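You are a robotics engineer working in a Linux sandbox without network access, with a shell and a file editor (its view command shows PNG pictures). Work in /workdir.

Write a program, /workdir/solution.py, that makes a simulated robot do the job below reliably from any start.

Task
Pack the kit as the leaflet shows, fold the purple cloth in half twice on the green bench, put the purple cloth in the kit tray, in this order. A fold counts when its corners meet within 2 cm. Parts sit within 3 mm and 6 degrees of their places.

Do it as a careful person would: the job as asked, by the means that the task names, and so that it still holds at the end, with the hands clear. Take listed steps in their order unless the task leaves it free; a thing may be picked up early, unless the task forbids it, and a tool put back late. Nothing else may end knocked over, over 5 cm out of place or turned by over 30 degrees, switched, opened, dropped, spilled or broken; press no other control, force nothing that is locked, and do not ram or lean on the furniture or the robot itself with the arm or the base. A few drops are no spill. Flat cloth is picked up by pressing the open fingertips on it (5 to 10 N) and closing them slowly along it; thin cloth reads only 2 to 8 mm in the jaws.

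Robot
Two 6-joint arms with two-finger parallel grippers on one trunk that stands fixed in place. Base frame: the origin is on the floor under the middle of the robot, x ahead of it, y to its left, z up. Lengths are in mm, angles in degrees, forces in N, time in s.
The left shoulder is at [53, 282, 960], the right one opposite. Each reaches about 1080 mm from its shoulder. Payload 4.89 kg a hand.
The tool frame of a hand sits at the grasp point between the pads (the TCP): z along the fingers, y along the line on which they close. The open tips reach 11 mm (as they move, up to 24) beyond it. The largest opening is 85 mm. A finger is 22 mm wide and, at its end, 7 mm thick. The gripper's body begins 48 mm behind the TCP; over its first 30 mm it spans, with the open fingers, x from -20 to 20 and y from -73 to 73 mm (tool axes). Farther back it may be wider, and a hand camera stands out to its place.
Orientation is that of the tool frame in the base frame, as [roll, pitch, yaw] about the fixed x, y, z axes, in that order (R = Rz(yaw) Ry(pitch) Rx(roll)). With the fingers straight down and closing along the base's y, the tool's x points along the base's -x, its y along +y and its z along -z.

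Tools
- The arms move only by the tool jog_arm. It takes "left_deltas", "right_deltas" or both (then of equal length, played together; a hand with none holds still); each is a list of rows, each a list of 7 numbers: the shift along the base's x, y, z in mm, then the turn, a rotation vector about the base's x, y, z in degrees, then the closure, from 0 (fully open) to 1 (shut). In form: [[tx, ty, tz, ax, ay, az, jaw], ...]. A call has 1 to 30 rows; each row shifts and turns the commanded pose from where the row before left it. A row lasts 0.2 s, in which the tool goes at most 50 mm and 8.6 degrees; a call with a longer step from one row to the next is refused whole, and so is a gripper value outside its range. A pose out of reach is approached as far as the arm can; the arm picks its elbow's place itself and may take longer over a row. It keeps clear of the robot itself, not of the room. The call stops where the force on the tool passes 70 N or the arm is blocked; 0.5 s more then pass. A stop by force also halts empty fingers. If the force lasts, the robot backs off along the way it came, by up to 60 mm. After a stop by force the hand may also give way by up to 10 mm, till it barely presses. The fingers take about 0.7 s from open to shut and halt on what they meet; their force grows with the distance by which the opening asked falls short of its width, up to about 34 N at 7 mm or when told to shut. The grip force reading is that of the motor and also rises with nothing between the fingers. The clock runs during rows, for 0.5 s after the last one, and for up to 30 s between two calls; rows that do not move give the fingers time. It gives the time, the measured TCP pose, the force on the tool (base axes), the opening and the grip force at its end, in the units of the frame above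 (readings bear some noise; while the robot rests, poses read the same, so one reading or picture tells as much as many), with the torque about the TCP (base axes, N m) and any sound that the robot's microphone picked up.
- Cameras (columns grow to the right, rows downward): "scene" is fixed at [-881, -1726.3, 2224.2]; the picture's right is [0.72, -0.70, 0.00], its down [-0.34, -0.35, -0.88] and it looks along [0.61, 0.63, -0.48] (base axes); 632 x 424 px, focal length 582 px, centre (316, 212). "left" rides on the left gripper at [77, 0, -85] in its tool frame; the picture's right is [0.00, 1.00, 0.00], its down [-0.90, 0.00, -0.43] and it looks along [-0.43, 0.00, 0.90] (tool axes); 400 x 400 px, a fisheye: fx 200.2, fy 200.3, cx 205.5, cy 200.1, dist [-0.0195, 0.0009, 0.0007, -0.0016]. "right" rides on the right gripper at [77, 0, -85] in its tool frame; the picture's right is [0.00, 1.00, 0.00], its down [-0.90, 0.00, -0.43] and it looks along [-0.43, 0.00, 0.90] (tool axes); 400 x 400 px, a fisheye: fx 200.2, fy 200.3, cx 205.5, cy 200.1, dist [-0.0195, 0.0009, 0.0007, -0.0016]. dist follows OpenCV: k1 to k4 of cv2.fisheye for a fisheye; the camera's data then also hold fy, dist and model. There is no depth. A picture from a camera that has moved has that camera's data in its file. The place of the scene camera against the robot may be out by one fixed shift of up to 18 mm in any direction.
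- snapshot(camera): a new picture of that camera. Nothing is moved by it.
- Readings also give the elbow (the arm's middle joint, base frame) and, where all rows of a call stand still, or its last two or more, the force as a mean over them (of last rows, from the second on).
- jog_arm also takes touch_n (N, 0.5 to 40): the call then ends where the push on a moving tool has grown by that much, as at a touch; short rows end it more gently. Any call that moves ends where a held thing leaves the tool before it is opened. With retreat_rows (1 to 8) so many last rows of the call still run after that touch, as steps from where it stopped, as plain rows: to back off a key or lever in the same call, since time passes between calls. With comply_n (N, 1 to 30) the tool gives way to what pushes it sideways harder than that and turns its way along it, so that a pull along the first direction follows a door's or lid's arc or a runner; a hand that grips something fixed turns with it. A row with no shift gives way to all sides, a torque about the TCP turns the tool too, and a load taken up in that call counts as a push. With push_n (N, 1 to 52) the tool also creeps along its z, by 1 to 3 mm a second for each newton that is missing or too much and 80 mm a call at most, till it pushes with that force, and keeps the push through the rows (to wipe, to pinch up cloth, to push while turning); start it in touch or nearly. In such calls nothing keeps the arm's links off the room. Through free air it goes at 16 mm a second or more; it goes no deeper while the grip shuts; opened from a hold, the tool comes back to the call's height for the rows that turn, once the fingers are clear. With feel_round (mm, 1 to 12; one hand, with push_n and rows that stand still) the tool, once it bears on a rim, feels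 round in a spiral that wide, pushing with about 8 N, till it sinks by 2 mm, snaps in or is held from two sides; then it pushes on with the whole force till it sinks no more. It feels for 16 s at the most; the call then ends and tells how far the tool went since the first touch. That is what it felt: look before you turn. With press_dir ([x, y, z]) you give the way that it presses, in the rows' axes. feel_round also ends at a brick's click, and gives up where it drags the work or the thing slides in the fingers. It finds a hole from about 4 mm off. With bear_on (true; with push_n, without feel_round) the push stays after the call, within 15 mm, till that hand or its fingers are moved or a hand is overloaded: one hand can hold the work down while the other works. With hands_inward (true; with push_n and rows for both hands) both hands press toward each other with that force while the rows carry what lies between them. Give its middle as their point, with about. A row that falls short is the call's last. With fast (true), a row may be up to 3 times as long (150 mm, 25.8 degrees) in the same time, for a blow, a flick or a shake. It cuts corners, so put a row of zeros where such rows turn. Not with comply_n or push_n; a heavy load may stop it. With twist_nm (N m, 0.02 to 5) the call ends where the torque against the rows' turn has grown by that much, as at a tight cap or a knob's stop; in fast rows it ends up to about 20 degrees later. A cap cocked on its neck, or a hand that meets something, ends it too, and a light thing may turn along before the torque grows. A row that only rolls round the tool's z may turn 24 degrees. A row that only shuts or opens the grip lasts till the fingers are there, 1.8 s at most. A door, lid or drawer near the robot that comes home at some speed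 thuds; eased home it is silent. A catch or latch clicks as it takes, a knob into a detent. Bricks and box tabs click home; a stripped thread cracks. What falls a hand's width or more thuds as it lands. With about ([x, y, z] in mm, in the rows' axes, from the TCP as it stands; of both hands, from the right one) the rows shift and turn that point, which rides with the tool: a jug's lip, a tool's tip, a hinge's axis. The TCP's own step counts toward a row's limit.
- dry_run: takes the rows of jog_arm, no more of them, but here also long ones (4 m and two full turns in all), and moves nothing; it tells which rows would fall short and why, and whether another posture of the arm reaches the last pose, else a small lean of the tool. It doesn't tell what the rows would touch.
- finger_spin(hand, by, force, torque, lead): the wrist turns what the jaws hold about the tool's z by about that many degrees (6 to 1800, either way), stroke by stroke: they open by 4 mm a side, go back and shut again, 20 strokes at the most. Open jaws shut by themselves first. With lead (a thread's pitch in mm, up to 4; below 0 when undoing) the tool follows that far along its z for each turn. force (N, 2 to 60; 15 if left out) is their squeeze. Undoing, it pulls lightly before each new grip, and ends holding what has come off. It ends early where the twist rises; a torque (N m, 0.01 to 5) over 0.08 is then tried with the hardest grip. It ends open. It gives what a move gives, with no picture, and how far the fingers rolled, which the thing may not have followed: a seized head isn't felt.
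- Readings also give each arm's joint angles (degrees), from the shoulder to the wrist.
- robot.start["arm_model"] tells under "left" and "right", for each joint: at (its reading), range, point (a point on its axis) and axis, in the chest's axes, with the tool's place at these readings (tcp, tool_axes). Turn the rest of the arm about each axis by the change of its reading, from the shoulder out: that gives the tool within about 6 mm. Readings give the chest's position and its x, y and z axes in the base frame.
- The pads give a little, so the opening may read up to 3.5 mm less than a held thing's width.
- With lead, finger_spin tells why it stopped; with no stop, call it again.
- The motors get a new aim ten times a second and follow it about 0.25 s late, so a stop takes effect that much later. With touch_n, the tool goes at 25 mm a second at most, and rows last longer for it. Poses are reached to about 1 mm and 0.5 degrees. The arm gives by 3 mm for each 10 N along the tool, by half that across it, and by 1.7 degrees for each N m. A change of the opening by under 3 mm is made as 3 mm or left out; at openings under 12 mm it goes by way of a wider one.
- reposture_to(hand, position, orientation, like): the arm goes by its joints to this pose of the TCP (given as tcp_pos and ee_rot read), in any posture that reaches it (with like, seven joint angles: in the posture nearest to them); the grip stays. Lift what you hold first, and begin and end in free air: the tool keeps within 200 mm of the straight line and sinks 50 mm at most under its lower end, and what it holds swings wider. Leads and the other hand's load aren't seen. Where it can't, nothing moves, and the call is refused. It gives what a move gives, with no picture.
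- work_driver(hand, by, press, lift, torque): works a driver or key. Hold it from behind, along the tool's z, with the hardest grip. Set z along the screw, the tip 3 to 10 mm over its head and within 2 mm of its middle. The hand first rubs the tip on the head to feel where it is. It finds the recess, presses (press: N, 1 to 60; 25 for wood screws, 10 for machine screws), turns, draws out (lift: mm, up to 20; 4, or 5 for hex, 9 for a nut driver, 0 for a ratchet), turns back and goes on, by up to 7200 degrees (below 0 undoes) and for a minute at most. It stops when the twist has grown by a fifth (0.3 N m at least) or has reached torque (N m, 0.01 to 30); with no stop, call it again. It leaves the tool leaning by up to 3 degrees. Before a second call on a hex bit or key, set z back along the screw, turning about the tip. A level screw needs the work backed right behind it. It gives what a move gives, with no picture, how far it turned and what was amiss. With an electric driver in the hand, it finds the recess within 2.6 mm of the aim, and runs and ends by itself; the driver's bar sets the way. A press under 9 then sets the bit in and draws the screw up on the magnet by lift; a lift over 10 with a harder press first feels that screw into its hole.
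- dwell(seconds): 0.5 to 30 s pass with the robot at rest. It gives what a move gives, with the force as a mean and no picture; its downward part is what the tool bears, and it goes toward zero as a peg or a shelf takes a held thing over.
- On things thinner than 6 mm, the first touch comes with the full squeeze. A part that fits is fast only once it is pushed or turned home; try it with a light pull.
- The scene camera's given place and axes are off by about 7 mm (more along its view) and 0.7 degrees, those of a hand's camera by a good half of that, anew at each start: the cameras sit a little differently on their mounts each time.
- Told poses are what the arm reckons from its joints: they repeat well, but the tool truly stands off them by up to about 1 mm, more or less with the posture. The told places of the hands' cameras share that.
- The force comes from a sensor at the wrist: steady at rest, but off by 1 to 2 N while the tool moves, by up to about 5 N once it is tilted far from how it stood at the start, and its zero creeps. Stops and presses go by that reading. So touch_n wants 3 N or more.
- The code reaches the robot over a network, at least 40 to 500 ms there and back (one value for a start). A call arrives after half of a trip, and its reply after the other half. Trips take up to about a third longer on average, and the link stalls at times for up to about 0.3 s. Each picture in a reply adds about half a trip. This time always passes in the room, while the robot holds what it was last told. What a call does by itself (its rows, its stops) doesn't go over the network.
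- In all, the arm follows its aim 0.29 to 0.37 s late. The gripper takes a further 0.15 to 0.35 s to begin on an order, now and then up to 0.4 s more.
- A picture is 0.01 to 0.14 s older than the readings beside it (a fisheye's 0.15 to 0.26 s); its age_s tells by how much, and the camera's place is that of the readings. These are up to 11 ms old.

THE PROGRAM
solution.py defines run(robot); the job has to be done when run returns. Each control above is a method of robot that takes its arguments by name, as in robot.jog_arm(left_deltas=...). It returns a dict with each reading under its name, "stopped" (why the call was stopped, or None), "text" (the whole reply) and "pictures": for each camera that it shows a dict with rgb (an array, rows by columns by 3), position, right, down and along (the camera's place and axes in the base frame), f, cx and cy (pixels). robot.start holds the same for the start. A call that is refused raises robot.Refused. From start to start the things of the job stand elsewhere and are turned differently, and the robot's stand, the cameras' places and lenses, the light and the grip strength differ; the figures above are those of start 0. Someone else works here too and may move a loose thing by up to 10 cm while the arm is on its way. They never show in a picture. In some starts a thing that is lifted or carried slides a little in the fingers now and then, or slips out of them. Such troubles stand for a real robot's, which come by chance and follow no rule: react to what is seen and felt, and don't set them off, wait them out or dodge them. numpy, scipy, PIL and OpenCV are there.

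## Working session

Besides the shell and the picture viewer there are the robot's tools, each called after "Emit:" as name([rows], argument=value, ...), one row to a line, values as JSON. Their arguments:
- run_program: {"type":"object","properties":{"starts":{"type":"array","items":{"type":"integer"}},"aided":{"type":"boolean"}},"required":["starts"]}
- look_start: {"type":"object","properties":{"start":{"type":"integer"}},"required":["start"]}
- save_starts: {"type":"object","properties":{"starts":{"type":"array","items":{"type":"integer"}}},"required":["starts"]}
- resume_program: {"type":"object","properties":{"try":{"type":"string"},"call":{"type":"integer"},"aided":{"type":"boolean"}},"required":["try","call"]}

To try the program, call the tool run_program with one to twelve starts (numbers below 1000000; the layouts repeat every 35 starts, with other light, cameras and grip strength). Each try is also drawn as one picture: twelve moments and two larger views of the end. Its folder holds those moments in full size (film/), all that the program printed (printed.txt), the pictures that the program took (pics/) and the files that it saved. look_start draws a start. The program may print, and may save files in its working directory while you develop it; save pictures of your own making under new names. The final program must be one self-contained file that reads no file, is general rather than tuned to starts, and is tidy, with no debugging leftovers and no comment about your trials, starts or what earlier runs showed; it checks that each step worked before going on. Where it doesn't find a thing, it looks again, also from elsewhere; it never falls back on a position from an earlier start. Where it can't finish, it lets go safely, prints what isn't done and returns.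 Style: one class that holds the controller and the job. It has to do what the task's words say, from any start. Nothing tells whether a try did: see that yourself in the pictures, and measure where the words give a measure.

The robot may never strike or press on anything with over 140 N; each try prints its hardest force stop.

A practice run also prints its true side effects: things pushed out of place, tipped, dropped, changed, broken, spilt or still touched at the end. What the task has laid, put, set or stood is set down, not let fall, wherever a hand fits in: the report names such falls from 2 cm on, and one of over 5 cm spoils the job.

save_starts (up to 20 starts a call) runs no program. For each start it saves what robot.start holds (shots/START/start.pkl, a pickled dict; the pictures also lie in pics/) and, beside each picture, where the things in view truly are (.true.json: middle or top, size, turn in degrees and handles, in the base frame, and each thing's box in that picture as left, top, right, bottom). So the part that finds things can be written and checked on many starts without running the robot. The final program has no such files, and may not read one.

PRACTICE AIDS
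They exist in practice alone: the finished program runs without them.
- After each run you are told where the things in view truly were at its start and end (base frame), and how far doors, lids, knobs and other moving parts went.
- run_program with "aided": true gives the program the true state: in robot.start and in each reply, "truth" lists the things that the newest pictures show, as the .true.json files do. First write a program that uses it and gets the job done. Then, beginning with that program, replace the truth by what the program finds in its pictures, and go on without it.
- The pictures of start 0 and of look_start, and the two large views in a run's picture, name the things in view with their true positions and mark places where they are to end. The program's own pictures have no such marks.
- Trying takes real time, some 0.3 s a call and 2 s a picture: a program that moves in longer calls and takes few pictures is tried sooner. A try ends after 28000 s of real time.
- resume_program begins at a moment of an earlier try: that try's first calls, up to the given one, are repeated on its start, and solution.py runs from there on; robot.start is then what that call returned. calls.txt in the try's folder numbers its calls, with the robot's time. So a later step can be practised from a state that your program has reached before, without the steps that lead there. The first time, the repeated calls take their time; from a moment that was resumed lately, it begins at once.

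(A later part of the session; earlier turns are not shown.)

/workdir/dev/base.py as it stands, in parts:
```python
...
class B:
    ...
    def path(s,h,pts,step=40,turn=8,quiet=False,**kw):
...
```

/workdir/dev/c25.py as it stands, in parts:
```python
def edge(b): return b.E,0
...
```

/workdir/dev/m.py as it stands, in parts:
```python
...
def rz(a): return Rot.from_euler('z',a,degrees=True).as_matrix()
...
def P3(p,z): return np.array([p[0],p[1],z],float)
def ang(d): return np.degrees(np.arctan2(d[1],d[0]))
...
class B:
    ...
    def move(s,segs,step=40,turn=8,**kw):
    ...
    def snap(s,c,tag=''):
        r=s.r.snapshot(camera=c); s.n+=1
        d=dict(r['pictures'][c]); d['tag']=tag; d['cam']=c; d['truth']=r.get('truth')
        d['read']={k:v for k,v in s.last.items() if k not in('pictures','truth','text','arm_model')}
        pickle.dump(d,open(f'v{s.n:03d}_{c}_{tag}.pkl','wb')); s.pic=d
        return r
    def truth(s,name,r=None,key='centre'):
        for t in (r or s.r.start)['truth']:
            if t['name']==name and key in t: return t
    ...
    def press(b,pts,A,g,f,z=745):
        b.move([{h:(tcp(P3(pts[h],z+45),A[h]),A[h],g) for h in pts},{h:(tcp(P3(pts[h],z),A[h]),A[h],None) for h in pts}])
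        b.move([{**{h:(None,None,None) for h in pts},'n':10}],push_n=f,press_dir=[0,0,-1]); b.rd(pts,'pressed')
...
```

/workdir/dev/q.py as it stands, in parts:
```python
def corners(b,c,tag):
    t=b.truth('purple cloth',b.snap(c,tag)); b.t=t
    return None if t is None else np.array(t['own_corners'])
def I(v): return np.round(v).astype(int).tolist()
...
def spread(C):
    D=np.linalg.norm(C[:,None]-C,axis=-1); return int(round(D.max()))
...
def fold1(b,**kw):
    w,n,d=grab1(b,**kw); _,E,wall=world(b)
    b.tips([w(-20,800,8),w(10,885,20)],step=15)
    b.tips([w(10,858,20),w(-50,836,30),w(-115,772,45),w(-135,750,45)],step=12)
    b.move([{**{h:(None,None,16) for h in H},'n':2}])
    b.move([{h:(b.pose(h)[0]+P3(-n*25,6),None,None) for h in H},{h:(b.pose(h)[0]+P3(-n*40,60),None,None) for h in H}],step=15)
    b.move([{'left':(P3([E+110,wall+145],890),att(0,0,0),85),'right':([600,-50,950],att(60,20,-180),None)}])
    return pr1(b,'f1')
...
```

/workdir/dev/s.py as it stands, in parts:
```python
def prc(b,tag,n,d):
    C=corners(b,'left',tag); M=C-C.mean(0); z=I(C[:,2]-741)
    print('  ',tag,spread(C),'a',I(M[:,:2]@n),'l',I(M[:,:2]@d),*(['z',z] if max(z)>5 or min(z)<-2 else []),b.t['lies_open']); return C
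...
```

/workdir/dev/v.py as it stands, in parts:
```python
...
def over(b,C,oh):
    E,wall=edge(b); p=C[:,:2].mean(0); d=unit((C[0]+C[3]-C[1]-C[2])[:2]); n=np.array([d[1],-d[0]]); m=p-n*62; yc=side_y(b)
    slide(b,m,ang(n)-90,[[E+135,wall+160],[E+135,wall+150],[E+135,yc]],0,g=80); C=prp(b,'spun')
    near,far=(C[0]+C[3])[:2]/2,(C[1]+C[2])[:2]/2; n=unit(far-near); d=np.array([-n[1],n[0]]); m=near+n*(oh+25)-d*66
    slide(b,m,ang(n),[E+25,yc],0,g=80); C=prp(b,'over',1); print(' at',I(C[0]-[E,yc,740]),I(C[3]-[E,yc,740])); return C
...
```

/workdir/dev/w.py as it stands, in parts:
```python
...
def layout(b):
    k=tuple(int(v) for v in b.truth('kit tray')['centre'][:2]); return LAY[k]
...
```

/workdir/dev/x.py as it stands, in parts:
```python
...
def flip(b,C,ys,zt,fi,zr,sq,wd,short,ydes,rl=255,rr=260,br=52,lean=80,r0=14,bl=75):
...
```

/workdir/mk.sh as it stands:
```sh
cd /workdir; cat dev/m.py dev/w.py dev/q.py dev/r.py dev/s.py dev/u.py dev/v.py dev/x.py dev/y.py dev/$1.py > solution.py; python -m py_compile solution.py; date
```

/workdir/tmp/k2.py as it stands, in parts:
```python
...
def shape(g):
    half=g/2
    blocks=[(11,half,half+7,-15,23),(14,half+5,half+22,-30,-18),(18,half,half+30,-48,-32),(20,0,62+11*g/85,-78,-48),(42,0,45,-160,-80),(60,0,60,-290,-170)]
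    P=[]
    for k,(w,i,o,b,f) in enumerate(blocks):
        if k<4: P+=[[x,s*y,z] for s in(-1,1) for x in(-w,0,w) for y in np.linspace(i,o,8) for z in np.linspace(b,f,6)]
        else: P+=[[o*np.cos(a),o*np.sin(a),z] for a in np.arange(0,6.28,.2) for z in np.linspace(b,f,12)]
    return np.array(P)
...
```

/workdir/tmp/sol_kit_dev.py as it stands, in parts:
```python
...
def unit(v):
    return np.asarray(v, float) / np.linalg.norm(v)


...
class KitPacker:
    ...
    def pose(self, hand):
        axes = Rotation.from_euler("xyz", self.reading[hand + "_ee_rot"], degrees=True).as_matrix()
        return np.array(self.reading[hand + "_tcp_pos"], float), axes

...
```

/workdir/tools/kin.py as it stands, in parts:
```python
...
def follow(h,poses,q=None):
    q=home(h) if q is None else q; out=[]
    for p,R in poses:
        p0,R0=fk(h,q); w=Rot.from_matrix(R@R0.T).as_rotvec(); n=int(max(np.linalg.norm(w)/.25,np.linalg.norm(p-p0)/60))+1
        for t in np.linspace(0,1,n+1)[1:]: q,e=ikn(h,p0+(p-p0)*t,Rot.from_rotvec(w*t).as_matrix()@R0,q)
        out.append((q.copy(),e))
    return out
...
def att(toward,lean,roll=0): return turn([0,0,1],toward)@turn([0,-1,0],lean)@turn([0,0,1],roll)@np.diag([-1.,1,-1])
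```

View /workdir/tmp/a.png

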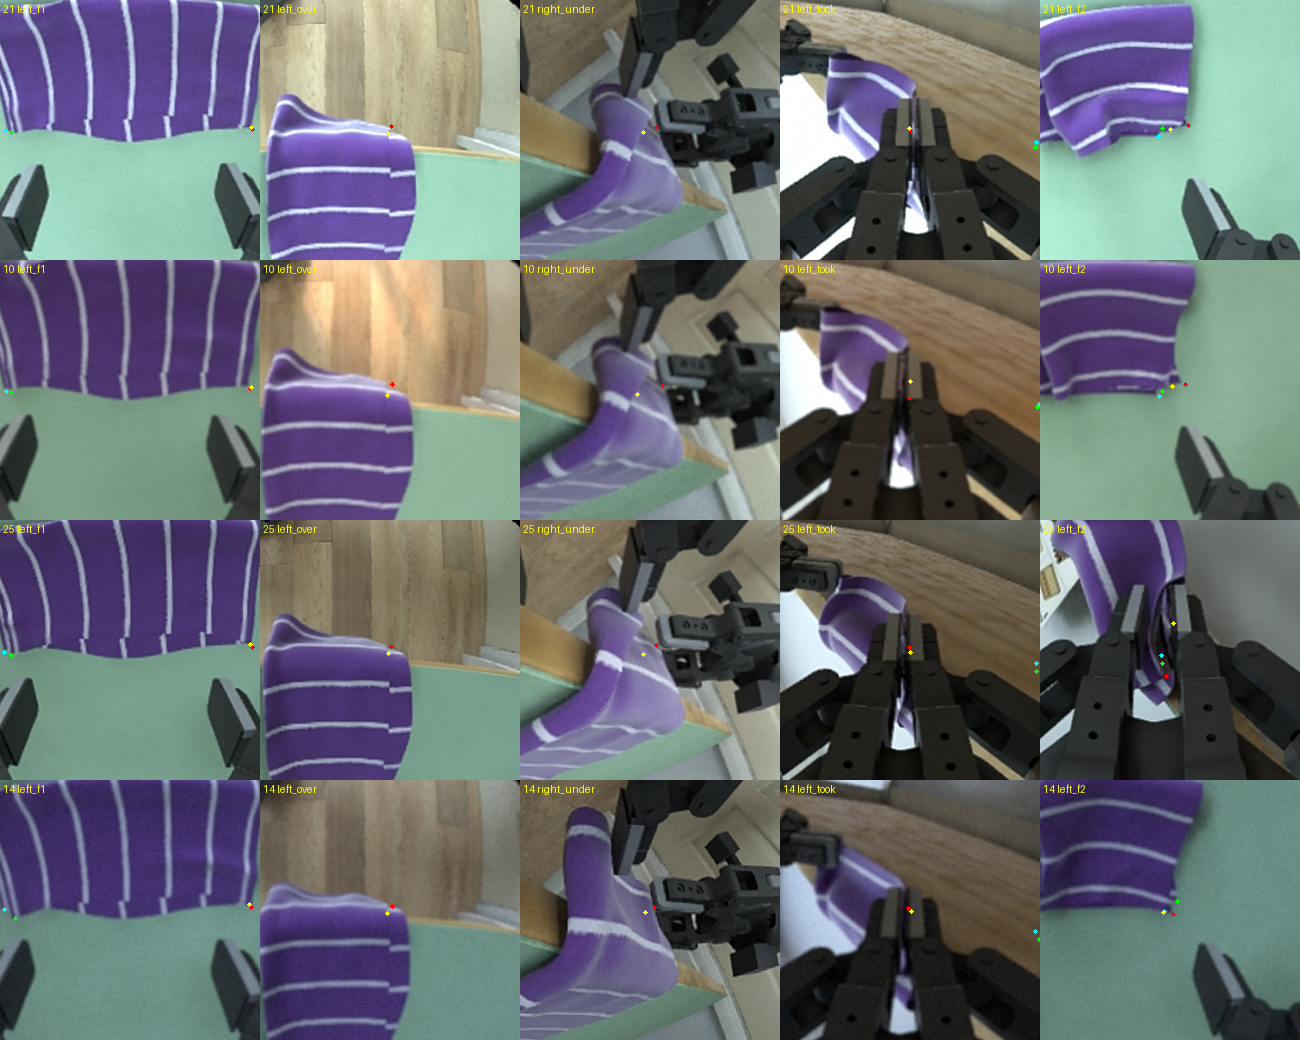

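```bash
cd /workdir && cat > tmp/k5.py <<'E'
import sys; sys.path[:0]=['/workdir/tools','/workdir/tmp']
from kin import *; from k2 import shape
SG={'left':-1,'right':1}
def hatt(h,br,lean,roll,fl=0): return att(SG[h]*br,lean,fl+(0 if h=='left' else -180)-SG[h]*roll)
def tip(p,R): return np.array(p,float)-24*R[:,2],R
cam=np.array([[77+a,b,-85+c] for a in(-22,22) for b in (-22,22) for c in(-22,22)])
def low(R,q):
    P=(np.r_[shape(14),cam]-[0,0,24])@R.T+[*q,0]; out=np.maximum(np.abs(P[:,0])-80,np.abs(P[:,1])-106); need=np.where(out>-4,np.where(P[:,0]>76,np.where(P[:,0]>92,60,19),33),0)*((P[:,0]>-95)&(np.abs(P[:,1])<120))
    return (need-P[:,2]).max()+3
for h,fl in(('left',0),('right',0),('right',180)):
  for br,lean,roll in((45,45,225),(45,30,240),(45,45,200),(45,30,210),(45,20,225),(90,45,225),(45,45,135),(45,30,135),(45,30,120)):
    if fl and roll>180: continue
    R=hatt(h,br,lean,roll,fl); D=np.array([np.cos(np.radians(SG[h]*(br-90))),np.sin(np.radians(SG[h]*(br-90)))])*(1 if roll>180 else -1); T=np.array([np.cos(np.radians(SG[h]*br)),np.sin(np.radians(SG[h]*br))])
    q=np.array([0,20*SG[h]])+D*78+T*14; out=[]
    for E,c in((592,(713,150)),(642,(784,40)),(642,(875,64))):
        ps=[(np.array([600,-SG[h]*250,1000.]),att(0,0,(85 if h=='right' and not fl else 0)))]+[tip([E-40,330-SG[h]*150,850],hatt(h,52,40,45,fl)),tip([E,330,686],hatt(h,52,80,14,fl)),tip([E,330,800],hatt(h,52,70,120,fl)),tip([E+80,330,970],hatt(h,52,60,min(roll,180),fl)),tip([*(c+q-D*160),970],hatt(h,br,60,min(roll,180),fl)),tip([*(c+q),770],R)]
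        o=follow(h,ps); out.append(([int(q_[5]) for q_,e in o][2::1],int(o[-2][0][3]),int(o[-1][0][4]),round(max(e for q_,e in o))))
    print(h,fl,br,lean,roll,'zmin',round(low(R,q)),*out)
E
python tmp/k5.py
```

```text
left 0 45 45 225 zmin 27 ([-73, 36, 110, 159, 187], 199, 58, 0) ([-50, 47, 115, 165, 196], 192, 64, 0) ([-50, 47, 115, 162, 194], 185, 62, 0)
left 0 45 30 240 zmin 15 ([-73, 36, 110, 159, 200], 199, 69, 0) ([-50, 47, 115, 165, 208], 192, 73, 0) ([-50, 47, 115, 162, 206], 185, 72, 0)
left 0 45 45 200 zmin 17 ([-73, 36, 110, 159, 162], 199, 58, 0) ([-50, 47, 115, 165, 171], 192, 64, 0) ([-50, 47, 115, 162, 169], 185, 62, 0)
left 0 45 30 210 zmin 20 ([-73, 36, 110, 159, 170], 199, 69, 0) ([-50, 47, 115, 165, 178], 192, 73, 0) ([-50, 47, 115, 162, 176], 185, 72, 0)
left 0 45 20 225 zmin 8 ([-73, 36, 110, 159, 185], 199, 77, 0) ([-50, 47, 115, 165, 193], 192, 79, 0) ([-50, 47, 115, 162, 190], 185, 78, 0)
left 0 90 45 225 zmin 64 ([-73, 36, 110, 77, 132], 116, 45, 0) ([-50, 47, 115, 98, 144], 132, 45, 0) ([-50, 47, 115, 93, 141], 120, 45, 0)
left 0 45 45 135 zmin 28 ([-73, 36, 65, 103, 108], 186, 66, 0) ([-50, 47, 70, 112, 116], 183, 72, 0) ([-50, 47, 70, 110, 112], 173, 69, 0)
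left 0 45 30 135 zmin 15 ([-73, 36, 65, 103, 107], 186, 74, 0) ([-50, 47, 70, 112, 114], 183, 78, 0) ([-50, 47, 70, 110, 110], 173, 76, 0)
left 0 45 30 120 zmin 16 ([-73, 36, 50, 88, 92], 186, 74, 0) ([-50, 47, 55, 97, 99], 183, 78, 0) ([-50, 47, 55, 95, 95], 173, 76, 0)
right 0 45 45 225 zmin 27 ([-167, -62, -6, -4, 30], 189, 75, 0) ([-167, -63, -7, -10, 21], 190, 68, 0) ([-167, -63, -7, -11, 22], 180, 68, 0)
right 0 45 30 240 zmin 15 ([-167, -62, -6, -4, 43], 189, 80, 0) ([-167, -63, -7, -10, 34], 190, 76, 0) ([-167, -63, -7, -11, 34], 180, 75, 0)
right 0 45 45 200 zmin 46 ([-167, -62, -6, -4, 5], 189, 75, 0) ([-167, -63, -7, -10, -3], 190, 68, 0) ([-167, -63, -7, -11, -2], 180, 68, 0)
right 0 45 30 210 zmin 20 ([-167, -62, -6, -4, 13], 189, 80, 0) ([-167, -63, -7, -10, 4], 190, 76, 0) ([-167, -63, -7, -11, 4], 180, 75, 0)
right 0 45 20 225 zmin 8 ([-167, -62, -6, -4, 27], 189, 83, 0) ([-167, -63, -7, -10, 19], 190, 80, 0) ([-167, -63, -7, -11, 18], 180, 80, 0)
right 0 90 45 225 zmin 64 ([-167, -62, -6, -51, -17], 160, 48, 0) ([-167, -63, -7, -68, -28], 143, 46, 0) ([-167, -63, -7, -67, -26], 133, 46, 23)
right 0 45 45 135 zmin 35 ([-167, -62, -51, -56, -50], 186, 84, 0) ([-167, -63, -52, -63, -58], 182, 76, 0) ([-167, -63, -52, -62, -59], 171, 75, 0)
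right 0 45 30 135 zmin 15 ([-167, -62, -51, -56, -51], 186, 86, 0) ([-167, -63, -52, -63, -60], 182, 81, 0) ([-167, -63, -52, -62, -61], 171, 80, 0)
right 0 45 30 120 zmin 16 ([-167, -62, -66, -71, -66], 186, 86, 0) ([-167, -63, -67, -78, -75], 182, 81, 0) ([-167, -63, -67, -77, -76], 171, 80, 0)
right 180 45 45 135 zmin 28 ([12, 117, 128, 123, 129], 186, 84, 0) ([12, 116, 127, 116, 121], 182, 76, 0) ([12, 116, 127, 117, 120], 171, 75, 0)
right 180 45 30 135 zmin 15 ([12, 117, 128, 123, 128], 186, 86, 0) ([12, 116, 127, 116, 119], 182, 81, 0) ([12, 116, 127, 117, 118], 171, 80, 0)
right 180 45 30 120 zmin 16 ([12, 117, 113, 108, 113], 186, 86, 0) ([12, 116, 112, 101, 104], 182, 81, 0) ([12, 116, 112, 102, 103], 171, 80, 0)
```

```bash
cd /workdir && cat > dev/y.py <<'E'
R_='right'
def side(b,yl,yr,zt,bite,br=52,lean=80,gs=(48,48),r0=14,unwind=(-60,60)):
    E,wall=edge(b); ys={'left':yl-bite,'right':yr+bite}; G=dict(zip(H,gs))
    A={h:hatt(h,br,lean,r0) for h in H}
    def w(back,dy,shut=0): return {h:(np.array([E+6-(G[h]-48)*.5/.79,ys[h]-SG[h]*dy,zt])-A[h][:,2]*(24+back),A[h],0 if shut else G[h]) for h in H}
    b.move([{'right':([560,-50,950],att(60,20,r),None)} for r in unwind]+[{'left':([E-40,ys['left']+120,850],hatt('left',br,35,0),G[L]),'right':([E-60,ys['right']-160,860],hatt('right',br,40,45),G[R_])},w(70,14),w(25,12)],step=30)
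    b.move([w(-3,0)],step=10,touch_n=8); b.r.dwell(seconds=.5); b.snap('right','under')
    b.move([{**w(0,0,1),'n':6},{'n':3}]); C=corners(b,L,'took')
    p,R=b.pose(L); print('   in tool',*[I((c-p)@R) for c in C if c[2]<735 and abs(c[1]-p[1])<80])
    return ys,C
def fold2s(b,C,oh=61,bite=26,zr=20,sq=12,wd=(10,24,6),short=12,gs=(48,48)):
    C=over(b,C,oh); k=(C[0]+C[3])/2; zt=min(k[2]+11,688); ys,C=side(b,k[1],k[1]-132,zt,bite,gs=gs)
    flip(b,C,ys,zt,[1,2],zr,sq,wd,short,lambda C:dict.fromkeys(H,(C[1:3,0].mean()-short,C[1:3,1].mean()-20-ys['left']))); return prc(b,'f2',X,Y)
def carry(b,C,oh=66,bite=18,up=13,lam=30,rho=55,zr=18,br=52,drag=12,wd=(10,24,10),g=54,tx=0):
    E,wall=edge(b); k=C[:,:2].mean(0); c=np.array(b.t['centre'][:2]); a=ang(k-c); yc=wall+112; c=k-unit(k-c)*(oh+24)
    b.move([{L:(P3(c,850),att(a-180,0,0),76)}]); b.press({L:c},{L:att(a-180,0,0)},76,7,z=743); z=b.pose(L)[0][2]
    b.move([{L:([E+130,wall+150,z],att((a-180)/2,0,0),None)},{L:([E+125,yc,z],att(0,0,0),None)}],step=12,turn=4,push_n=7,press_dir=[0,0,-1])
    b.move([{L:([E+24,yc,z],None,None)}],step=10,push_n=7,press_dir=[0,0,-1],bear_on=True)
    A=hatt(R_,br,80,14); b.move([{R_:([560,-50,950],att(60,20,60),None)},{R_:([E-60,yc-160,860],hatt(R_,br,40,45),g)},{R_:(np.array([E-15,yc-20,700])-A[:,2]*120,A,g)}],step=30)
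    b.r.dwell(seconds=.5); C=corners(b,R_,'tip'); print('   tip',*[I(c-[E,yc,740]) for c in C],I(b.last['left_contact_force'])); k=C.mean(0); y=k[1]+bite; zt=min(k[2]+up,688)
    if k[2]<500: return
    def w(back,dy,gap): return {R_:(np.array([E+6-(g-48)*.63,y-dy,zt])-A[:,2]*(24+back),A,gap)}
    b.move([w(70,20,g),w(25,16,g)],step=30)
    b.move([w(-3,0,g)],step=10,touch_n=8); b.r.dwell(seconds=.5); b.snap('right','under3')
    b.move([{**w(0,0,0),'n':6},{'n':3}]); C=corners(b,R_,'took3'); p,R=b.pose(R_); print('   in tool',b.last['right_finger_gap'],*[I((c-p)@R) for c in C])
    t=b.truth('kit tray',b.snap('scene','s'),key='top'); yaw=(t['yaw']+180)%180-90; c=np.array(t['top'][:2]); R=rz(yaw)[:2,:2]
    b.move([{L:([E+24,yc,800],None,None)},{L:([E+100,yc+230,900],att(-90,35,0),85)}],step=25)
    def rt(p,A): return {R_:tip(p,A)[L]}
    def u(x,z,roll,lean,bb=br): return rt([x,y,z],hatt(R_,bb,lean,roll))
    b.move([u(E-22,zt+6,34,80),u(E-30,735,90,76),u(E-22,785,135,70),u(E+25,850,165,62),u(E+80,915,180,60),u(E+90,975,180,60)],step=14); prc(b,'hang3',X,Y)
    D=R@unit(np.array([1,-1])); T=np.array([-D[1],D[0]]); mid=c+R@[tx,20]; q=mid+D*(92-up)+T*bite*.8; bb=45+yaw
    def v(s,z,roll,lean): return rt(P3(q+D*s,745+z),hatt(R_,bb,lean,roll))
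    b.move([{**v(-140-drag,230,180,60),L:(P3(c+[30,260],900),att(-90,40,0),None)}],step=25); b.move([v(-145-drag,172,180,60),v(-125,150,180+rho*.3,56),v(-70,100,180+rho*.7,(60+lam)/2),v(-15,zr+22,180+rho,lam),v(0,zr,180+rho,lam)],step=10,touch_n=10)
    prc(b,'laid3',X,Y); b.move([{R_:(None,None,16),'n':3}]); p=b.pose(R_)[0]
    b.move([{R_:(p+P3(D*wd[0]-T*wd[1],wd[2]),None,None)},{R_:(p+P3(D*wd[0]-T*(wd[1]+20),70),None,None)}],step=8)
    b.move([{R_:([560,-200,950],None,None)},{L:(P3(c+[30,0],890),att(0,0,0),85)}]); C=prc(b,'f3',X,Y); K=np.array(b.t['corners'])[:,:2]
    print('   in tray',I((np.array(b.t['centre'][:2])-c)@R),I((C[:,:2].mean(0)-c)@R),'x',I([((K-c)@R)[:,0].min(),((K-c)@R)[:,0].max()]),b.t['top_z'])
E
cat > dev/c30.py <<'E'
def run(robot):
    b=B(robot); k=layout(b); W=dict(gs=(48,66),oh=65)
    V2,S={21:({},{}),22:(W,dict(lam=20,rho=45,zr=12)),10:(W,dict(lam=45,rho=45,zr=28)),14:(W,dict(oh=70,bite=22,up=16)),6:({},dict(wd=(22,10,10))),
      25:(dict(gs=(56,66),oh=65),dict(rho=75,zr=22)),1:(dict(zr=45,**W),dict(wd=(18,18,25))),19:(dict(zr=45,**W),dict(wd=(4,20,25)))}[k]
    C=fold1(b,dx=(6,-1.5)); C=fold2s(b,C,**V2)
    if spread(C)<45: carry(b,C,**S)
E
sh mk.sh c30
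```

```text
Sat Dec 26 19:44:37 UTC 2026
```

Emit:
run_program(starts=[21,22,10,14,6,25,1,19], aided=true)

```text
start 21: the program ran to its end; ended at 199 s after 73 calls; force stops 0; side effects: none; picture: runs/040_start21/film.png
truly, at the start (base frame, mm): kit tray middle [772.0, 56.0, 769.0], turned -94.0 degrees; short black spool middle [687.0, -272.0, 766.0], turned 71.0 degrees; short red spool middle [807.0, -346.0, 766.0], turned 11.0 degrees; short teal spool middle [834.0, -208.0, 766.0], turned 9.0 degrees; short purple spool middle [638.0, -180.0, 766.0], turned 80.0 degrees; short white spool middle [645.0, -344.0, 766.0], turned -116.0 degrees; yellow bead tube middle [753.0, -266.0, 768.0], turned -42.0 degrees; pink bead tube middle [795.0, -103.0, 768.0], turned -164.0 degrees; blue bead tube middle [888.0, -270.0, 768.0], turned 97.0 degrees; orange bead tube middle [848.0, -114.0, 768.0], turned 116.0 degrees; green bead tube middle [749.0, -113.0, 768.0], turned 20.0 degrees; purple cloth middle [789.0, 372.0, 741.0], its own corners [[635.0, 491.0, 741.0], [666.0, 233.0, 741.0], [929.0, 259.0, 741.0], [898.0, 516.0, 741.0]], 100% lying open; green bench top [875.0, 260.0, 740.0], turned -90.0 degrees; kit tray top [713.0, 61.0, 745.0], turned -94.0 degrees
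truly, at the end (base frame, mm): kit tray middle [772.0, 56.0, 769.0], turned -94.0 degrees; short black spool middle [687.0, -272.0, 766.0], turned 71.0 degrees; short red spool middle [807.0, -346.0, 766.0], turned 11.0 degrees; short teal spool middle [834.0, -208.0, 766.0], turned 9.0 degrees; short purple spool middle [638.0, -180.0, 766.0], turned 80.0 degrees; short white spool middle [645.0, -344.0, 766.0], turned -116.0 degrees; yellow bead tube middle [753.0, -266.0, 768.0], turned -42.0 degrees; pink bead tube middle [795.0, -103.0, 768.0], turned -164.0 degrees; blue bead tube middle [888.0, -270.0, 768.0], turned 97.0 degrees; orange bead tube middle [848.0, -114.0, 768.0], turned 116.0 degrees; green bead tube middle [749.0, -113.0, 768.0], turned 20.0 degrees; purple cloth middle [712.0, 46.0, 758.0], its own corners [[769.0, -3.0, 750.0], [787.0, 27.0, 746.0], [771.0, 27.0, 746.0], [771.0, 10.0, 746.0]], 23% lying open; green bench top [875.0, 260.0, 740.0], turned -90.0 degrees; kit tray top [713.0, 61.0, 745.0], turned -94.0 degrees; class kit leaflet middle [1053.0, -100.0, 873.0], turned -90.0 degrees
lean 20 bite [7, 3] [-113, -112, 109, 106] [2.0, 1.6]
   f1 [2, 6, -1] [4, 4, 0]
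  spun [-6, 2] [-4, 3]  over [5, 3, -10] [-4, 3, 0] at [-1, 63, -68] [-6, 60, -58]
   in tool [19, 1, -1] [11, 0, 2]
   f2 12 a [2, -2, 1, -2] l [7, -4, -5, 1] 0.28
   tip [-43, -7, -53] [-4, 3, -62] [-29, 9, -49] [-30, -4, -53] [2, 0, 7]
   in tool 2.0 [-10, 0, -14] [-10, 0, 7] [2, 0, 8] [-6, 0, -5]
   hang3 25 a [-6, 6, 3, -2] l [-8, 8, 3, -3] z [258, 253, 238, 251] 0.11
   laid3 24 a [-4, 11, -4, -2] l [-4, 0, 6, 0] z [57, 41, 35, 48] 0.2
   f3 35 a [-6, 12, -4, -4] l [-18, 12, 12, -5] z [9, 5, 5, 5] 0.23
   in tray [0, -15] [65, -41] x [-80, 76] 778.0

start 22: the program ran to its end; ended at 207 s after 73 calls; force stops 0; side effects: none; picture: runs/040_start22/film.png
truly, at the start (base frame, mm): kit tray middle [789.0, 42.0, 769.0], turned -92.0 degrees; short black spool middle [701.0, -171.0, 766.0], turned -118.0 degrees; short red spool middle [790.0, -185.0, 766.0], turned -44.0 degrees; short teal spool middle [885.0, -313.0, 766.0], turned 133.0 degrees; short purple spool middle [740.0, -249.0, 766.0], turned 4.0 degrees; short white spool middle [827.0, -249.0, 766.0], turned 83.0 degrees; yellow bead tube middle [772.0, -314.0, 768.0], turned -156.0 degrees; pink bead tube middle [708.0, -324.0, 768.0], turned -134.0 degrees; blue bead tube middle [913.0, -121.0, 768.0], turned 41.0 degrees; orange bead tube middle [800.0, -116.0, 768.0], turned -177.0 degrees; green bead tube middle [888.0, -185.0, 768.0], turned -43.0 degrees; purple cloth middle [814.0, 339.0, 741.0], its own corners [[677.0, 478.0, 741.0], [675.0, 218.0, 741.0], [938.0, 209.0, 741.0], [942.0, 468.0, 741.0]], 100% lying open; green bench top [875.0, 260.0, 740.0], turned -90.0 degrees; kit tray top [730.0, 44.0, 745.0], turned -92.0 degrees
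truly, at the end (base frame, mm): kit tray middle [789.0, 42.0, 769.0], turned -92.0 degrees; short black spool middle [701.0, -171.0, 766.0], turned -118.0 degrees; short red spool middle [790.0, -185.0, 766.0], turned -44.0 degrees; short teal spool middle [885.0, -313.0, 766.0], turned 133.0 degrees; short purple spool middle [740.0, -249.0, 766.0], turned 4.0 degrees; short white spool middle [827.0, -249.0, 766.0], turned 83.0 degrees; yellow bead tube middle [772.0, -314.0, 768.0], turned -156.0 degrees; pink bead tube middle [708.0, -324.0, 768.0], turned -134.0 degrees; blue bead tube middle [913.0, -121.0, 768.0], turned 41.0 degrees; orange bead tube middle [800.0, -116.0, 768.0], turned -177.0 degrees; green bead tube middle [888.0, -185.0, 768.0], turned -43.0 degrees; purple cloth middle [729.0, 32.0, 759.0], its own corners [[783.0, -29.0, 756.0], [803.0, -1.0, 746.0], [784.0, -1.0, 746.0], [779.0, -10.0, 746.0]], 21% lying open; green bench top [875.0, 260.0, 740.0], turned -90.0 degrees; kit tray top [730.0, 44.0, 745.0], turned -92.0 degrees; class kit leaflet middle [1053.0, -100.0, 873.0], turned -90.0 degrees
lean 16 bite [8, 9] [-116, -113, 104, 108] [2.0, 2.0]
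   f1 [4, 7, -1] [6, 5, 0]
  spun [-8, 4] [-6, 6]  over [8, 7, -10] [-5, 6, 0] at [4, 70, -70] [-4, 63, -60]
   in tool [19, 0, -5] [11, 0, 2]
   f2 11 a [4, -1, 2, -4] l [6, 1, -4, -2] 0.27
   tip [-46, -6, -50] [-2, -3, -63] [-27, 5, -53] [-31, 0, -50] [2, 0, 7]
   in tool 2.3 [-9, -1, -15] [-11, 1, 6] [-4, 0, 7] [-3, 0, -3]
   hang3 22 a [-6, 6, 3, -2] l [-9, 8, 4, -3] z [259, 255, 243, 247] 0.12
   laid3 23 a [-2, 12, -4, -6] l [-4, 1, 2, 0] z [55, 38, 33, 42] 0.19
   f3 36 a [-4, 16, -3, -8] l [-19, 9, 9, 0] z [15, 5, 5, 5] 0.21
   in tray [-1, -12] [59, -52] x [-71, 75] 780.0

start 10: the program ran to its end; ended at 206 s after 73 calls; force stops 0; side effects: none; picture: runs/040_start10/film.png
truly, at the start (base frame, mm): kit tray middle [791.0, 38.0, 769.0], turned -93.0 degrees; short black spool middle [895.0, -338.0, 766.0], turned 108.0 degrees; short red spool middle [867.0, -175.0, 766.0], turned 143.0 degrees; short teal spool middle [695.0, -344.0, 766.0], turned 77.0 degrees; short purple spool middle [648.0, -268.0, 766.0], turned 132.0 degrees; short white spool middle [841.0, -240.0, 766.0], turned 33.0 degrees; yellow bead tube middle [751.0, -342.0, 768.0], turned 59.0 degrees; pink bead tube middle [799.0, -136.0, 768.0], turned 101.0 degrees; blue bead tube middle [728.0, -138.0, 768.0], turned -158.0 degrees; orange bead tube middle [622.0, -151.0, 768.0], turned 170.0 degrees; green bead tube middle [780.0, -206.0, 768.0], turned 111.0 degrees; purple cloth middle [824.0, 363.0, 741.0], its own corners [[697.0, 511.0, 741.0], [677.0, 252.0, 741.0], [939.0, 225.0, 741.0], [960.0, 484.0, 741.0]], 100% lying open; green bench top [875.0, 260.0, 740.0], turned -90.0 degrees; kit tray top [732.0, 41.0, 745.0], turned -93.0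 degrees
truly, at the end (base frame, mm): kit tray middle [791.0, 38.0, 769.0], turned -93.0 degrees; short black spool middle [895.0, -338.0, 766.0], turned 108.0 degrees; short red spool middle [867.0, -175.0, 766.0], turned 143.0 degrees; short teal spool middle [695.0, -344.0, 766.0], turned 77.0 degrees; short purple spool middle [648.0, -268.0, 766.0], turned 132.0 degrees; short white spool middle [841.0, -240.0, 766.0], turned 33.0 degrees; yellow bead tube middle [751.0, -342.0, 768.0], turned 59.0 degrees; pink bead tube middle [799.0, -136.0, 768.0], turned 101.0 degrees; blue bead tube middle [728.0, -138.0, 768.0], turned -158.0 degrees; orange bead tube middle [622.0, -151.0, 768.0], turned 170.0 degrees; green bead tube middle [780.0, -206.0, 768.0], turned 111.0 degrees; purple cloth middle [730.0, 4.0, 751.0], its own corners [[811.0, -10.0, 772.0], [811.0, 8.0, 767.0], [807.0, 10.0, 753.0], [811.0, 4.0, 759.0]], 26% lying open; green bench top [875.0, 260.0, 740.0], turned -90.0 degrees; kit tray top [732.0, 41.0, 745.0], turned -93.0 degrees; class kit leaflet middle [1053.0, -100.0, 873.0], turned -90.0 degrees
lean 14 bite [8, 8] [-116, -114, 106, 108] [1.7, 1.7]
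   f1 [3, 5, -1] [6, 4, 1]
  spun [-6, 3] [-4, 5]  over [3, 7, -7] [-3, 5, 0] at [-1, 68, -69] [-4, 61, -62]
   in tool [19, -1, -4] [12, -1, 2]
   f2 14 a [7, -4, -2, 0] l [7, -1, -4, -2] 0.26
   tip [-33, -4, -61] [-1, -1, -63] [-26, 4, -51] [-30, 3, -54] [2, -1, 7]
   in tool 2.3 [-16, -1, -8] [-10, 1, 1] [-2, 0, 3] [-5, 0, 0]
   hang3 17 a [-2, 2, 0, 0] l [-3, 3, 0, 0] z [261, 256, 244, 248] 0.09
   laid3 18 a [1, 6, -5, -3] l [-5, -1, 4, 1] z [62, 56, 47, 51] 0.23
   f3 28 a [1, 1, -3, 1] l [-13, 5, 7, 1] z [31, 26, 12, 18] 0.26
   in tray [0, -37] [80, -34] x [-80, 82] 782.0

start 14: the program ran to its end; ended at 204 s after 73 calls; force stops 0; side effects: none; picture: runs/040_start14/film.png
truly, at the start (base frame, mm): kit tray middle [772.0, 44.0, 769.0], turned -100.0 degrees; short black spool middle [847.0, -203.0, 766.0], turned 176.0 degrees; short red spool middle [694.0, -265.0, 766.0], turned 50.0 degrees; short teal spool middle [904.0, -302.0, 766.0], turned -45.0 degrees; short purple spool middle [842.0, -143.0, 766.0], turned -133.0 degrees; short white spool middle [654.0, -327.0, 766.0], turned 8.0 degrees; yellow bead tube middle [749.0, -264.0, 768.0], turned 109.0 degrees; pink bead tube middle [798.0, -281.0, 768.0], turned -26.0 degrees; blue bead tube middle [760.0, -161.0, 768.0], turned -152.0 degrees; orange bead tube middle [675.0, -194.0, 768.0], turned 180.0 degrees; green bead tube middle [748.0, -218.0, 768.0], turned -75.0 degrees; purple cloth middle [783.0, 332.0, 741.0], its own corners [[637.0, 463.0, 741.0], [650.0, 203.0, 741.0], [914.0, 210.0, 741.0], [902.0, 470.0, 741.0]], 100% lying open; green bench top [875.0, 260.0, 740.0], turned -90.0 degrees; kit tray top [714.0, 54.0, 745.0], turned -100.0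 degrees
truly, at the end (base frame, mm): kit tray middle [772.0, 44.0, 769.0], turned -100.0 degrees; short black spool middle [847.0, -203.0, 766.0], turned 176.0 degrees; short red spool middle [694.0, -265.0, 766.0], turned 50.0 degrees; short teal spool middle [904.0, -302.0, 766.0], turned -45.0 degrees; short purple spool middle [842.0, -143.0, 766.0], turned -133.0 degrees; short white spool middle [654.0, -327.0, 766.0], turned 8.0 degrees; yellow bead tube middle [749.0, -264.0, 768.0], turned 109.0 degrees; pink bead tube middle [798.0, -281.0, 768.0], turned -26.0 degrees; blue bead tube middle [760.0, -161.0, 768.0], turned -152.0 degrees; orange bead tube middle [675.0, -194.0, 768.0], turned 180.0 degrees; green bead tube middle [748.0, -218.0, 768.0], turned -75.0 degrees; purple cloth middle [711.0, 41.0, 758.0], its own corners [[764.0, -16.0, 749.0], [782.0, 9.0, 746.0], [763.0, 8.0, 746.0], [759.0, -4.0, 746.0]], 23% lying open; green bench top [875.0, 260.0, 740.0], turned -90.0 degrees; kit tray top [714.0, 54.0, 745.0], turned -100.0 degrees; class kit leaflet middle [1053.0, -100.0, 873.0], turned -90.0 degrees
lean 18 bite [4, 3] [-112, -112, 109, 108] [1.9, 1.6]
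   f1 [2, 7, -1] [4, 6, 0]
  spun [-7, 1] [-6, 5]  over [7, 4, -10] [-6, 4, 0] at [1, 65, -71] [-6, 61, -61]
   in tool [19, 0, -3] [10, 0, -1]
   f2 15 a [4, -2, 3, -5] l [8, -3, -7, 2] 0.27
   tip [-44, -7, -53] [-5, 3, -63] [-28, 10, -52] [-31, -2, -51] [2, -1, 8]
   in tool 2.6 [-11, 0, -19] [-11, 0, 1] [-3, -1, 4] [-5, 0, -11]
   hang3 25 a [-6, 6, 4, -4] l [-8, 8, 5, -4] z [262, 257, 243, 253] 0.11
   laid3 24 a [-4, 11, -2, -5] l [-4, -2, 6, 0] z [62, 47, 40, 54] 0.2
   f3 31 a [-3, 15, -4, -8] l [-15, 10, 9, -3] z [8, 5, 5, 5] 0.23
   in tray [-1, -13] [62, -45] x [-80, 75] 782.0

start 6: the program ran to its end; ended at 227 s after 73 calls; force stops 0; side effects: none; picture: runs/040_start6/film.png
truly, at the start (base frame, mm): kit tray middle [830.0, 59.0, 769.0], turned -89.0 degrees; short black spool middle [931.0, -146.0, 766.0], turned 156.0 degrees; short red spool middle [837.0, -202.0, 766.0], turned 90.0 degrees; short teal spool middle [833.0, -123.0, 766.0], turned -69.0 degrees; short purple spool middle [706.0, -272.0, 766.0], turned 120.0 degrees; short white spool middle [929.0, -294.0, 766.0], turned -123.0 degrees; yellow bead tube middle [694.0, -192.0, 768.0], turned 175.0 degrees; pink bead tube middle [945.0, -220.0, 768.0], turned -1.0 degrees; blue bead tube middle [753.0, -367.0, 768.0], turned 132.0 degrees; orange bead tube middle [704.0, -147.0, 768.0], turned 87.0 degrees; green bead tube middle [764.0, -269.0, 768.0], turned -136.0 degrees; purple cloth middle [851.0, 364.0, 741.0], its own corners [[701.0, 489.0, 741.0], [724.0, 231.0, 741.0], [986.0, 245.0, 741.0], [966.0, 504.0, 741.0]], 100% lying open; green bench top [925.0, 260.0, 740.0], turned -90.0 degrees; kit tray top [771.0, 58.0, 745.0], turned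 -89.0 degrees
truly, at the end (base frame, mm): kit tray middle [832.0, 57.0, 769.0], turned -89.0 degrees; short black spool middle [931.0, -146.0, 766.0], turned 156.0 degrees; short red spool middle [837.0, -202.0, 766.0], turned 90.0 degrees; short teal spool middle [833.0, -123.0, 766.0], turned -69.0 degrees; short purple spool middle [706.0, -272.0, 766.0], turned 120.0 degrees; short white spool middle [929.0, -294.0, 766.0], turned -123.0 degrees; yellow bead tube middle [694.0, -192.0, 768.0], turned 175.0 degrees; pink bead tube middle [945.0, -220.0, 768.0], turned -1.0 degrees; blue bead tube middle [753.0, -367.0, 768.0], turned 132.0 degrees; orange bead tube middle [704.0, -147.0, 768.0], turned 87.0 degrees; green bead tube middle [764.0, -269.0, 768.0], turned -136.0 degrees; purple cloth middle [768.0, 50.0, 758.0], its own corners [[824.0, 0.0, 749.0], [845.0, 12.0, 746.0], [833.0, 16.0, 746.0], [821.0, 9.0, 746.0]], 23% lying open; green bench top [925.0, 260.0, 740.0], turned -90.0 degrees; kit tray top [773.0, 56.0, 745.0], turned -89.0 degrees; class kit leaflet middle [1103.0, -100.0, 873.0], turned -90.0 degrees
lean 34 bite [9, 8] [-116, -113, 105, 107] [1.7, 1.7]
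   f1 [5, 9, -1] [3, 9, 0]
  spun [-10, 4] [-8, 3]  over [8, 8, -12] [-8, 3, 0] at [3, 71, -68] [-5, 63, -56]
   in tool [20, 0, -5] [9, 0, 4]
   f2 13 a [4, -2, 6, -8] l [2, 2, -2, -2] 0.27
   tip [-46, -4, -44] [-5, -2, -64] [-29, 7, -54] [-33, -2, -43] [0, 0, 8]
   in tool 1.9 [-1, 0, -14] [-13, 0, 4] [-4, 0, 7] [3, 0, -6]
   hang3 23 a [-6, 6, 4, -4] l [-9, 9, 6, -6] z [253, 258, 245, 245] 0.11
   laid3 24 a [-8, 14, 2, -8] l [-4, 0, 4, 0] z [55, 45, 38, 47] 0.21
   f3 24 a [-7, 14, 2, -10] l [-9, 3, 7, 0] z [8, 5, 5, 5] 0.23
   in tray [-3, -8] [59, -50] x [-74, 73] 778.0

start 25: the program ran to its end; ended at 234 s after 73 calls; force stops 0; side effects: none; picture: runs/040_start25/film.png
truly, at the start (base frame, mm): kit tray middle [821.0, 39.0, 769.0], turned -92.0 degrees; short black spool middle [845.0, -254.0, 766.0], turned 76.0 degrees; short red spool middle [821.0, -130.0, 766.0], turned 60.0 degrees; short teal spool middle [925.0, -278.0, 766.0], turned 150.0 degrees; short purple spool middle [829.0, -193.0, 766.0], turned -101.0 degrees; short white spool middle [766.0, -347.0, 766.0], turned -102.0 degrees; yellow bead tube middle [710.0, -299.0, 768.0], turned 76.0 degrees; pink bead tube middle [741.0, -187.0, 768.0], turned 136.0 degrees; blue bead tube middle [758.0, -289.0, 768.0], turned 88.0 degrees; orange bead tube middle [758.0, -125.0, 768.0], turned -109.0 degrees; green bead tube middle [838.0, -311.0, 768.0], turned 94.0 degrees; purple cloth middle [806.0, 372.0, 741.0], its own corners [[666.0, 508.0, 741.0], [669.0, 247.0, 741.0], [933.0, 244.0, 741.0], [931.0, 503.0, 741.0]], 100% lying open; green bench top [925.0, 260.0, 740.0], turned -90.0 degrees; kit tray top [762.0, 41.0, 745.0], turned -92.0 degrees
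truly, at the end (base frame, mm): kit tray middle [821.0, 39.0, 769.0], turned -92.0 degrees; short black spool middle [845.0, -254.0, 766.0], turned 76.0 degrees; short red spool middle [821.0, -130.0, 766.0], turned 60.0 degrees; short teal spool middle [925.0, -278.0, 766.0], turned 150.0 degrees; short purple spool middle [829.0, -193.0, 766.0], turned -101.0 degrees; short white spool middle [766.0, -347.0, 766.0], turned -102.0 degrees; yellow bead tube middle [710.0, -299.0, 768.0], turned 76.0 degrees; pink bead tube middle [741.0, -187.0, 768.0], turned 136.0 degrees; blue bead tube middle [758.0, -289.0, 768.0], turned 88.0 degrees; orange bead tube middle [758.0, -125.0, 768.0], turned -109.0 degrees; green bead tube middle [838.0, -311.0, 768.0], turned 94.0 degrees; purple cloth middle [763.0, 44.0, 759.0], its own corners [[817.0, -7.0, 746.0], [834.0, 3.0, 748.0], [829.0, 25.0, 747.0], [821.0, 12.0, 747.0]], 23% lying open; green bench top [925.0, 260.0, 740.0], turned -90.0 degrees; kit tray top [762.0, 41.0, 745.0], turned -92.0 degrees; class kit leaflet middle [1087.0, -81.0, 873.0], turned -89.0 degrees
lean 30 bite [9, 14] [-117, -116, 102, 108] [1.6, 1.6]
   f1 [1, 10, -1] [7, 7, 1]
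  spun [-10, 1] [-7, 8]  over [8, 5, -12] [-8, 8, 1] at [4, 68, -71] [-4, 63, -59]
   in tool [20, 0, -2] [9, 0, 2]
   f2 18 a [10, -7, 0, -3] l [2, 7, -5, -3] 0.27
   tip [-43, -1, -53] [0, -10, -66] [-30, 3, -50] [-32, 0, -47] [1, 0, 8]
   in tool 2.0 [-9, -1, -4] [-12, 0, -10] [-1, 0, 5] [-1, 0, -2]
   hang3 20 a [0, -1, 2, -2] l [0, -1, 2, -2] z [253, 263, 243, 245] 0.11
   laid3 22 a [1, 7, -2, -6] l [-1, -9, 6, 5] z [50, 56, 43, 48] 0.21
   f3 34 a [-8, 9, 4, -4] l [-15, -5, 17, 4] z [5, 7, 6, 6] 0.23
   in tray [1, 3] [64, -31] x [-70, 73] 778.0

start 1: the program ran to its end; ended at 223 s after 73 calls; force stops 0; side effects: none; picture: runs/040_start1/film.png
truly, at the start (base frame, mm): kit tray middle [843.0, 102.0, 769.0], turned -89.0 degrees; short black spool middle [767.0, -217.0, 766.0], turned 97.0 degrees; short red spool middle [715.0, -76.0, 766.0], turned 35.0 degrees; short teal spool middle [851.0, -225.0, 766.0], turned 170.0 degrees; short purple spool middle [852.0, -59.0, 766.0], turned -93.0 degrees; short white spool middle [896.0, -139.0, 766.0], turned 13.0 degrees; yellow bead tube middle [943.0, -86.0, 768.0], turned 76.0 degrees; pink bead tube middle [680.0, -253.0, 768.0], turned -59.0 degrees; blue bead tube middle [693.0, -130.0, 768.0], turned -16.0 degrees; orange bead tube middle [941.0, -188.0, 768.0], turned -2.0 degrees; green bead tube middle [706.0, -196.0, 768.0], turned -98.0 degrees; purple cloth middle [845.0, 407.0, 741.0], its own corners [[691.0, 527.0, 741.0], [721.0, 269.0, 742.0], [984.0, 294.0, 741.0], [955.0, 551.0, 741.0]], 100% lying open; green bench top [925.0, 310.0, 740.0], turned -90.0 degrees; kit tray top [784.0, 101.0, 745.0], turned -89.0 degrees
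truly, at the end (base frame, mm): kit tray middle [843.0, 102.0, 769.0], turned -89.0 degrees; short black spool middle [767.0, -217.0, 766.0], turned 97.0 degrees; short red spool middle [715.0, -76.0, 766.0], turned 35.0 degrees; short teal spool middle [851.0, -225.0, 766.0], turned 170.0 degrees; short purple spool middle [852.0, -59.0, 766.0], turned -93.0 degrees; short white spool middle [896.0, -139.0, 766.0], turned 13.0 degrees; yellow bead tube middle [943.0, -86.0, 768.0], turned 76.0 degrees; pink bead tube middle [680.0, -253.0, 768.0], turned -59.0 degrees; blue bead tube middle [693.0, -130.0, 768.0], turned -16.0 degrees; orange bead tube middle [941.0, -188.0, 768.0], turned -2.0 degrees; green bead tube middle [706.0, -196.0, 768.0], turned -98.0 degrees; purple cloth middle [789.0, 80.0, 757.0], its own corners [[854.0, 32.0, 746.0], [865.0, 70.0, 761.0], [854.0, 64.0, 749.0], [855.0, 61.0, 746.0]], 24% lying open; green bench top [925.0, 310.0, 740.0], turned -90.0 degrees; kit tray top [784.0, 101.0, 745.0], turned -89.0 degrees; class kit leaflet middle [1103.0, -50.0, 873.0], turned -90.0 degrees
   pressed t6 |z 754.0 g 80.3 gf 1 Fz 4.0
lean 48 bite [9, 4] [-116, -115, 111, 107] [2.0, 2.0]
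   f1 [4, 7, -1] [4, 7, 0]
  spun [-7, 3] [-6, 3]  over [7, 8, -9] [-5, 3, 0] at [5, 69, -77] [-2, 61, -68]
   in tool [18, 1, -4] [11, 0, 5]
   f2 18 a [10, -5, -2, -2] l [7, -1, -3, -3] z [6, 0, 0, 7] 0.28
   tip [-35, 0, -65] [-2, -6, -62] [-27, 4, -53] [-27, 12, -56] [1, 0, 8]
   in tool 2.4 [-22, -1, -9] [-14, 0, -2] [-7, 0, 2] [-10, -1, 5]
   hang3 18 a [-2, 1, -1, 2] l [-3, 1, -1, 2] z [266, 261, 249, 249] 0.1
   laid3 19 a [4, 6, -6, -4] l [-5, -2, 3, 3] z [57, 50, 44, 41] 0.21
   f3 42 a [-3, 8, -3, -2] l [-25, 13, 7, 4] z [5, 20, 8, 5] 0.24
   in tray [5, -21] [72, -46] x [-76, 80] 781.0

start 19: the program ran to its end; ended at 222 s after 73 calls; force stops 0; side effects: none; picture: runs/040_start19/film.png
truly, at the start (base frame, mm): kit tray middle [794.0, 153.0, 769.0], turned -89.0 degrees; short black spool middle [906.0, -82.0, 766.0], turned -172.0 degrees; short red spool middle [666.0, -83.0, 766.0], turned 117.0 degrees; short teal spool middle [812.0, -11.0, 766.0], turned -9.0 degrees; short purple spool middle [735.0, -158.0, 766.0], turned 8.0 degrees; short white spool middle [835.0, -136.0, 766.0], turned 156.0 degrees; yellow bead tube middle [717.0, -101.0, 768.0], turned 90.0 degrees; pink bead tube middle [649.0, -212.0, 768.0], turned -147.0 degrees; blue bead tube middle [745.0, -23.0, 768.0], turned -159.0 degrees; orange bead tube middle [877.0, -223.0, 768.0], turned 124.0 degrees; green bead tube middle [896.0, -8.0, 768.0], turned -170.0 degrees; purple cloth middle [820.0, 468.0, 741.0], its own corners [[729.0, 640.0, 741.0], [651.0, 392.0, 741.0], [900.0, 307.0, 741.0], [979.0, 555.0, 741.0]], 100% lying open; green bench top [875.0, 360.0, 740.0], turned -90.0 degrees; kit tray top [735.0, 152.0, 745.0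], turned -89.0 degrees
truly, at the end (base frame, mm): kit tray middle [794.0, 153.0, 769.0], turned -89.0 degrees; short black spool middle [906.0, -82.0, 766.0], turned -172.0 degrees; short red spool middle [666.0, -83.0, 766.0], turned 117.0 degrees; short teal spool middle [812.0, -11.0, 766.0], turned -9.0 degrees; short purple spool middle [735.0, -158.0, 766.0], turned 8.0 degrees; short white spool middle [835.0, -136.0, 766.0], turned 156.0 degrees; yellow bead tube middle [717.0, -101.0, 768.0], turned 90.0 degrees; pink bead tube middle [649.0, -212.0, 768.0], turned -147.0 degrees; blue bead tube middle [745.0, -23.0, 768.0], turned -159.0 degrees; orange bead tube middle [877.0, -223.0, 768.0], turned 124.0 degrees; green bead tube middle [896.0, -8.0, 768.0], turned -170.0 degrees; purple cloth middle [729.0, 137.0, 758.0], its own corners [[786.0, 85.0, 746.0], [807.0, 113.0, 746.0], [793.0, 109.0, 746.0], [788.0, 102.0, 747.0]], 24% lying open; green bench top [875.0, 360.0, 740.0], turned -90.0 degrees; kit tray top [735.0, 152.0, 745.0], turned -89.0 degrees; class kit leaflet middle [1053.0, 0.0, 873.0], turned -90.0 degrees
lean 46 bite [11, -1] [-116, -114, 115, 105] [2.1, 1.5]
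   f1 [6, 3, -1] [0, 3, 0]
  spun [-3, 6] [-2, 0]  over [8, 7, -6] [-2, -1, 0] at [2, 64, -70] [-6, 57, -64]
   in tool [16, 0, -4] [11, -1, 1]
   f2 12 a [3, 1, 1, -4] l [7, -5, -1, 0] 0.28
   tip [-40, -1, -52] [-8, 4, -59] [-28, 6, -52] [-34, 5, -47] [1, -1, 8]
   in tool 2.4 [-9, -1, -13] [-7, 0, 6] [-4, -1, 5] [0, 0, -3]
   hang3 20 a [-6, 6, 3, -3] l [-7, 8, 4, -4] z [256, 250, 242, 244] 0.11
   laid3 20 a [-2, 10, -1, -6] l [-5, 1, 3, 0] z [56, 41, 38, 45] 0.22
   f3 35 a [-8, 14, 0, -6] l [-17, 11, 7, 0] z [5, 5, 5, 6] 0.24
   in tray [-6, -15] [58, -51] x [-81, 71] 782.0
```

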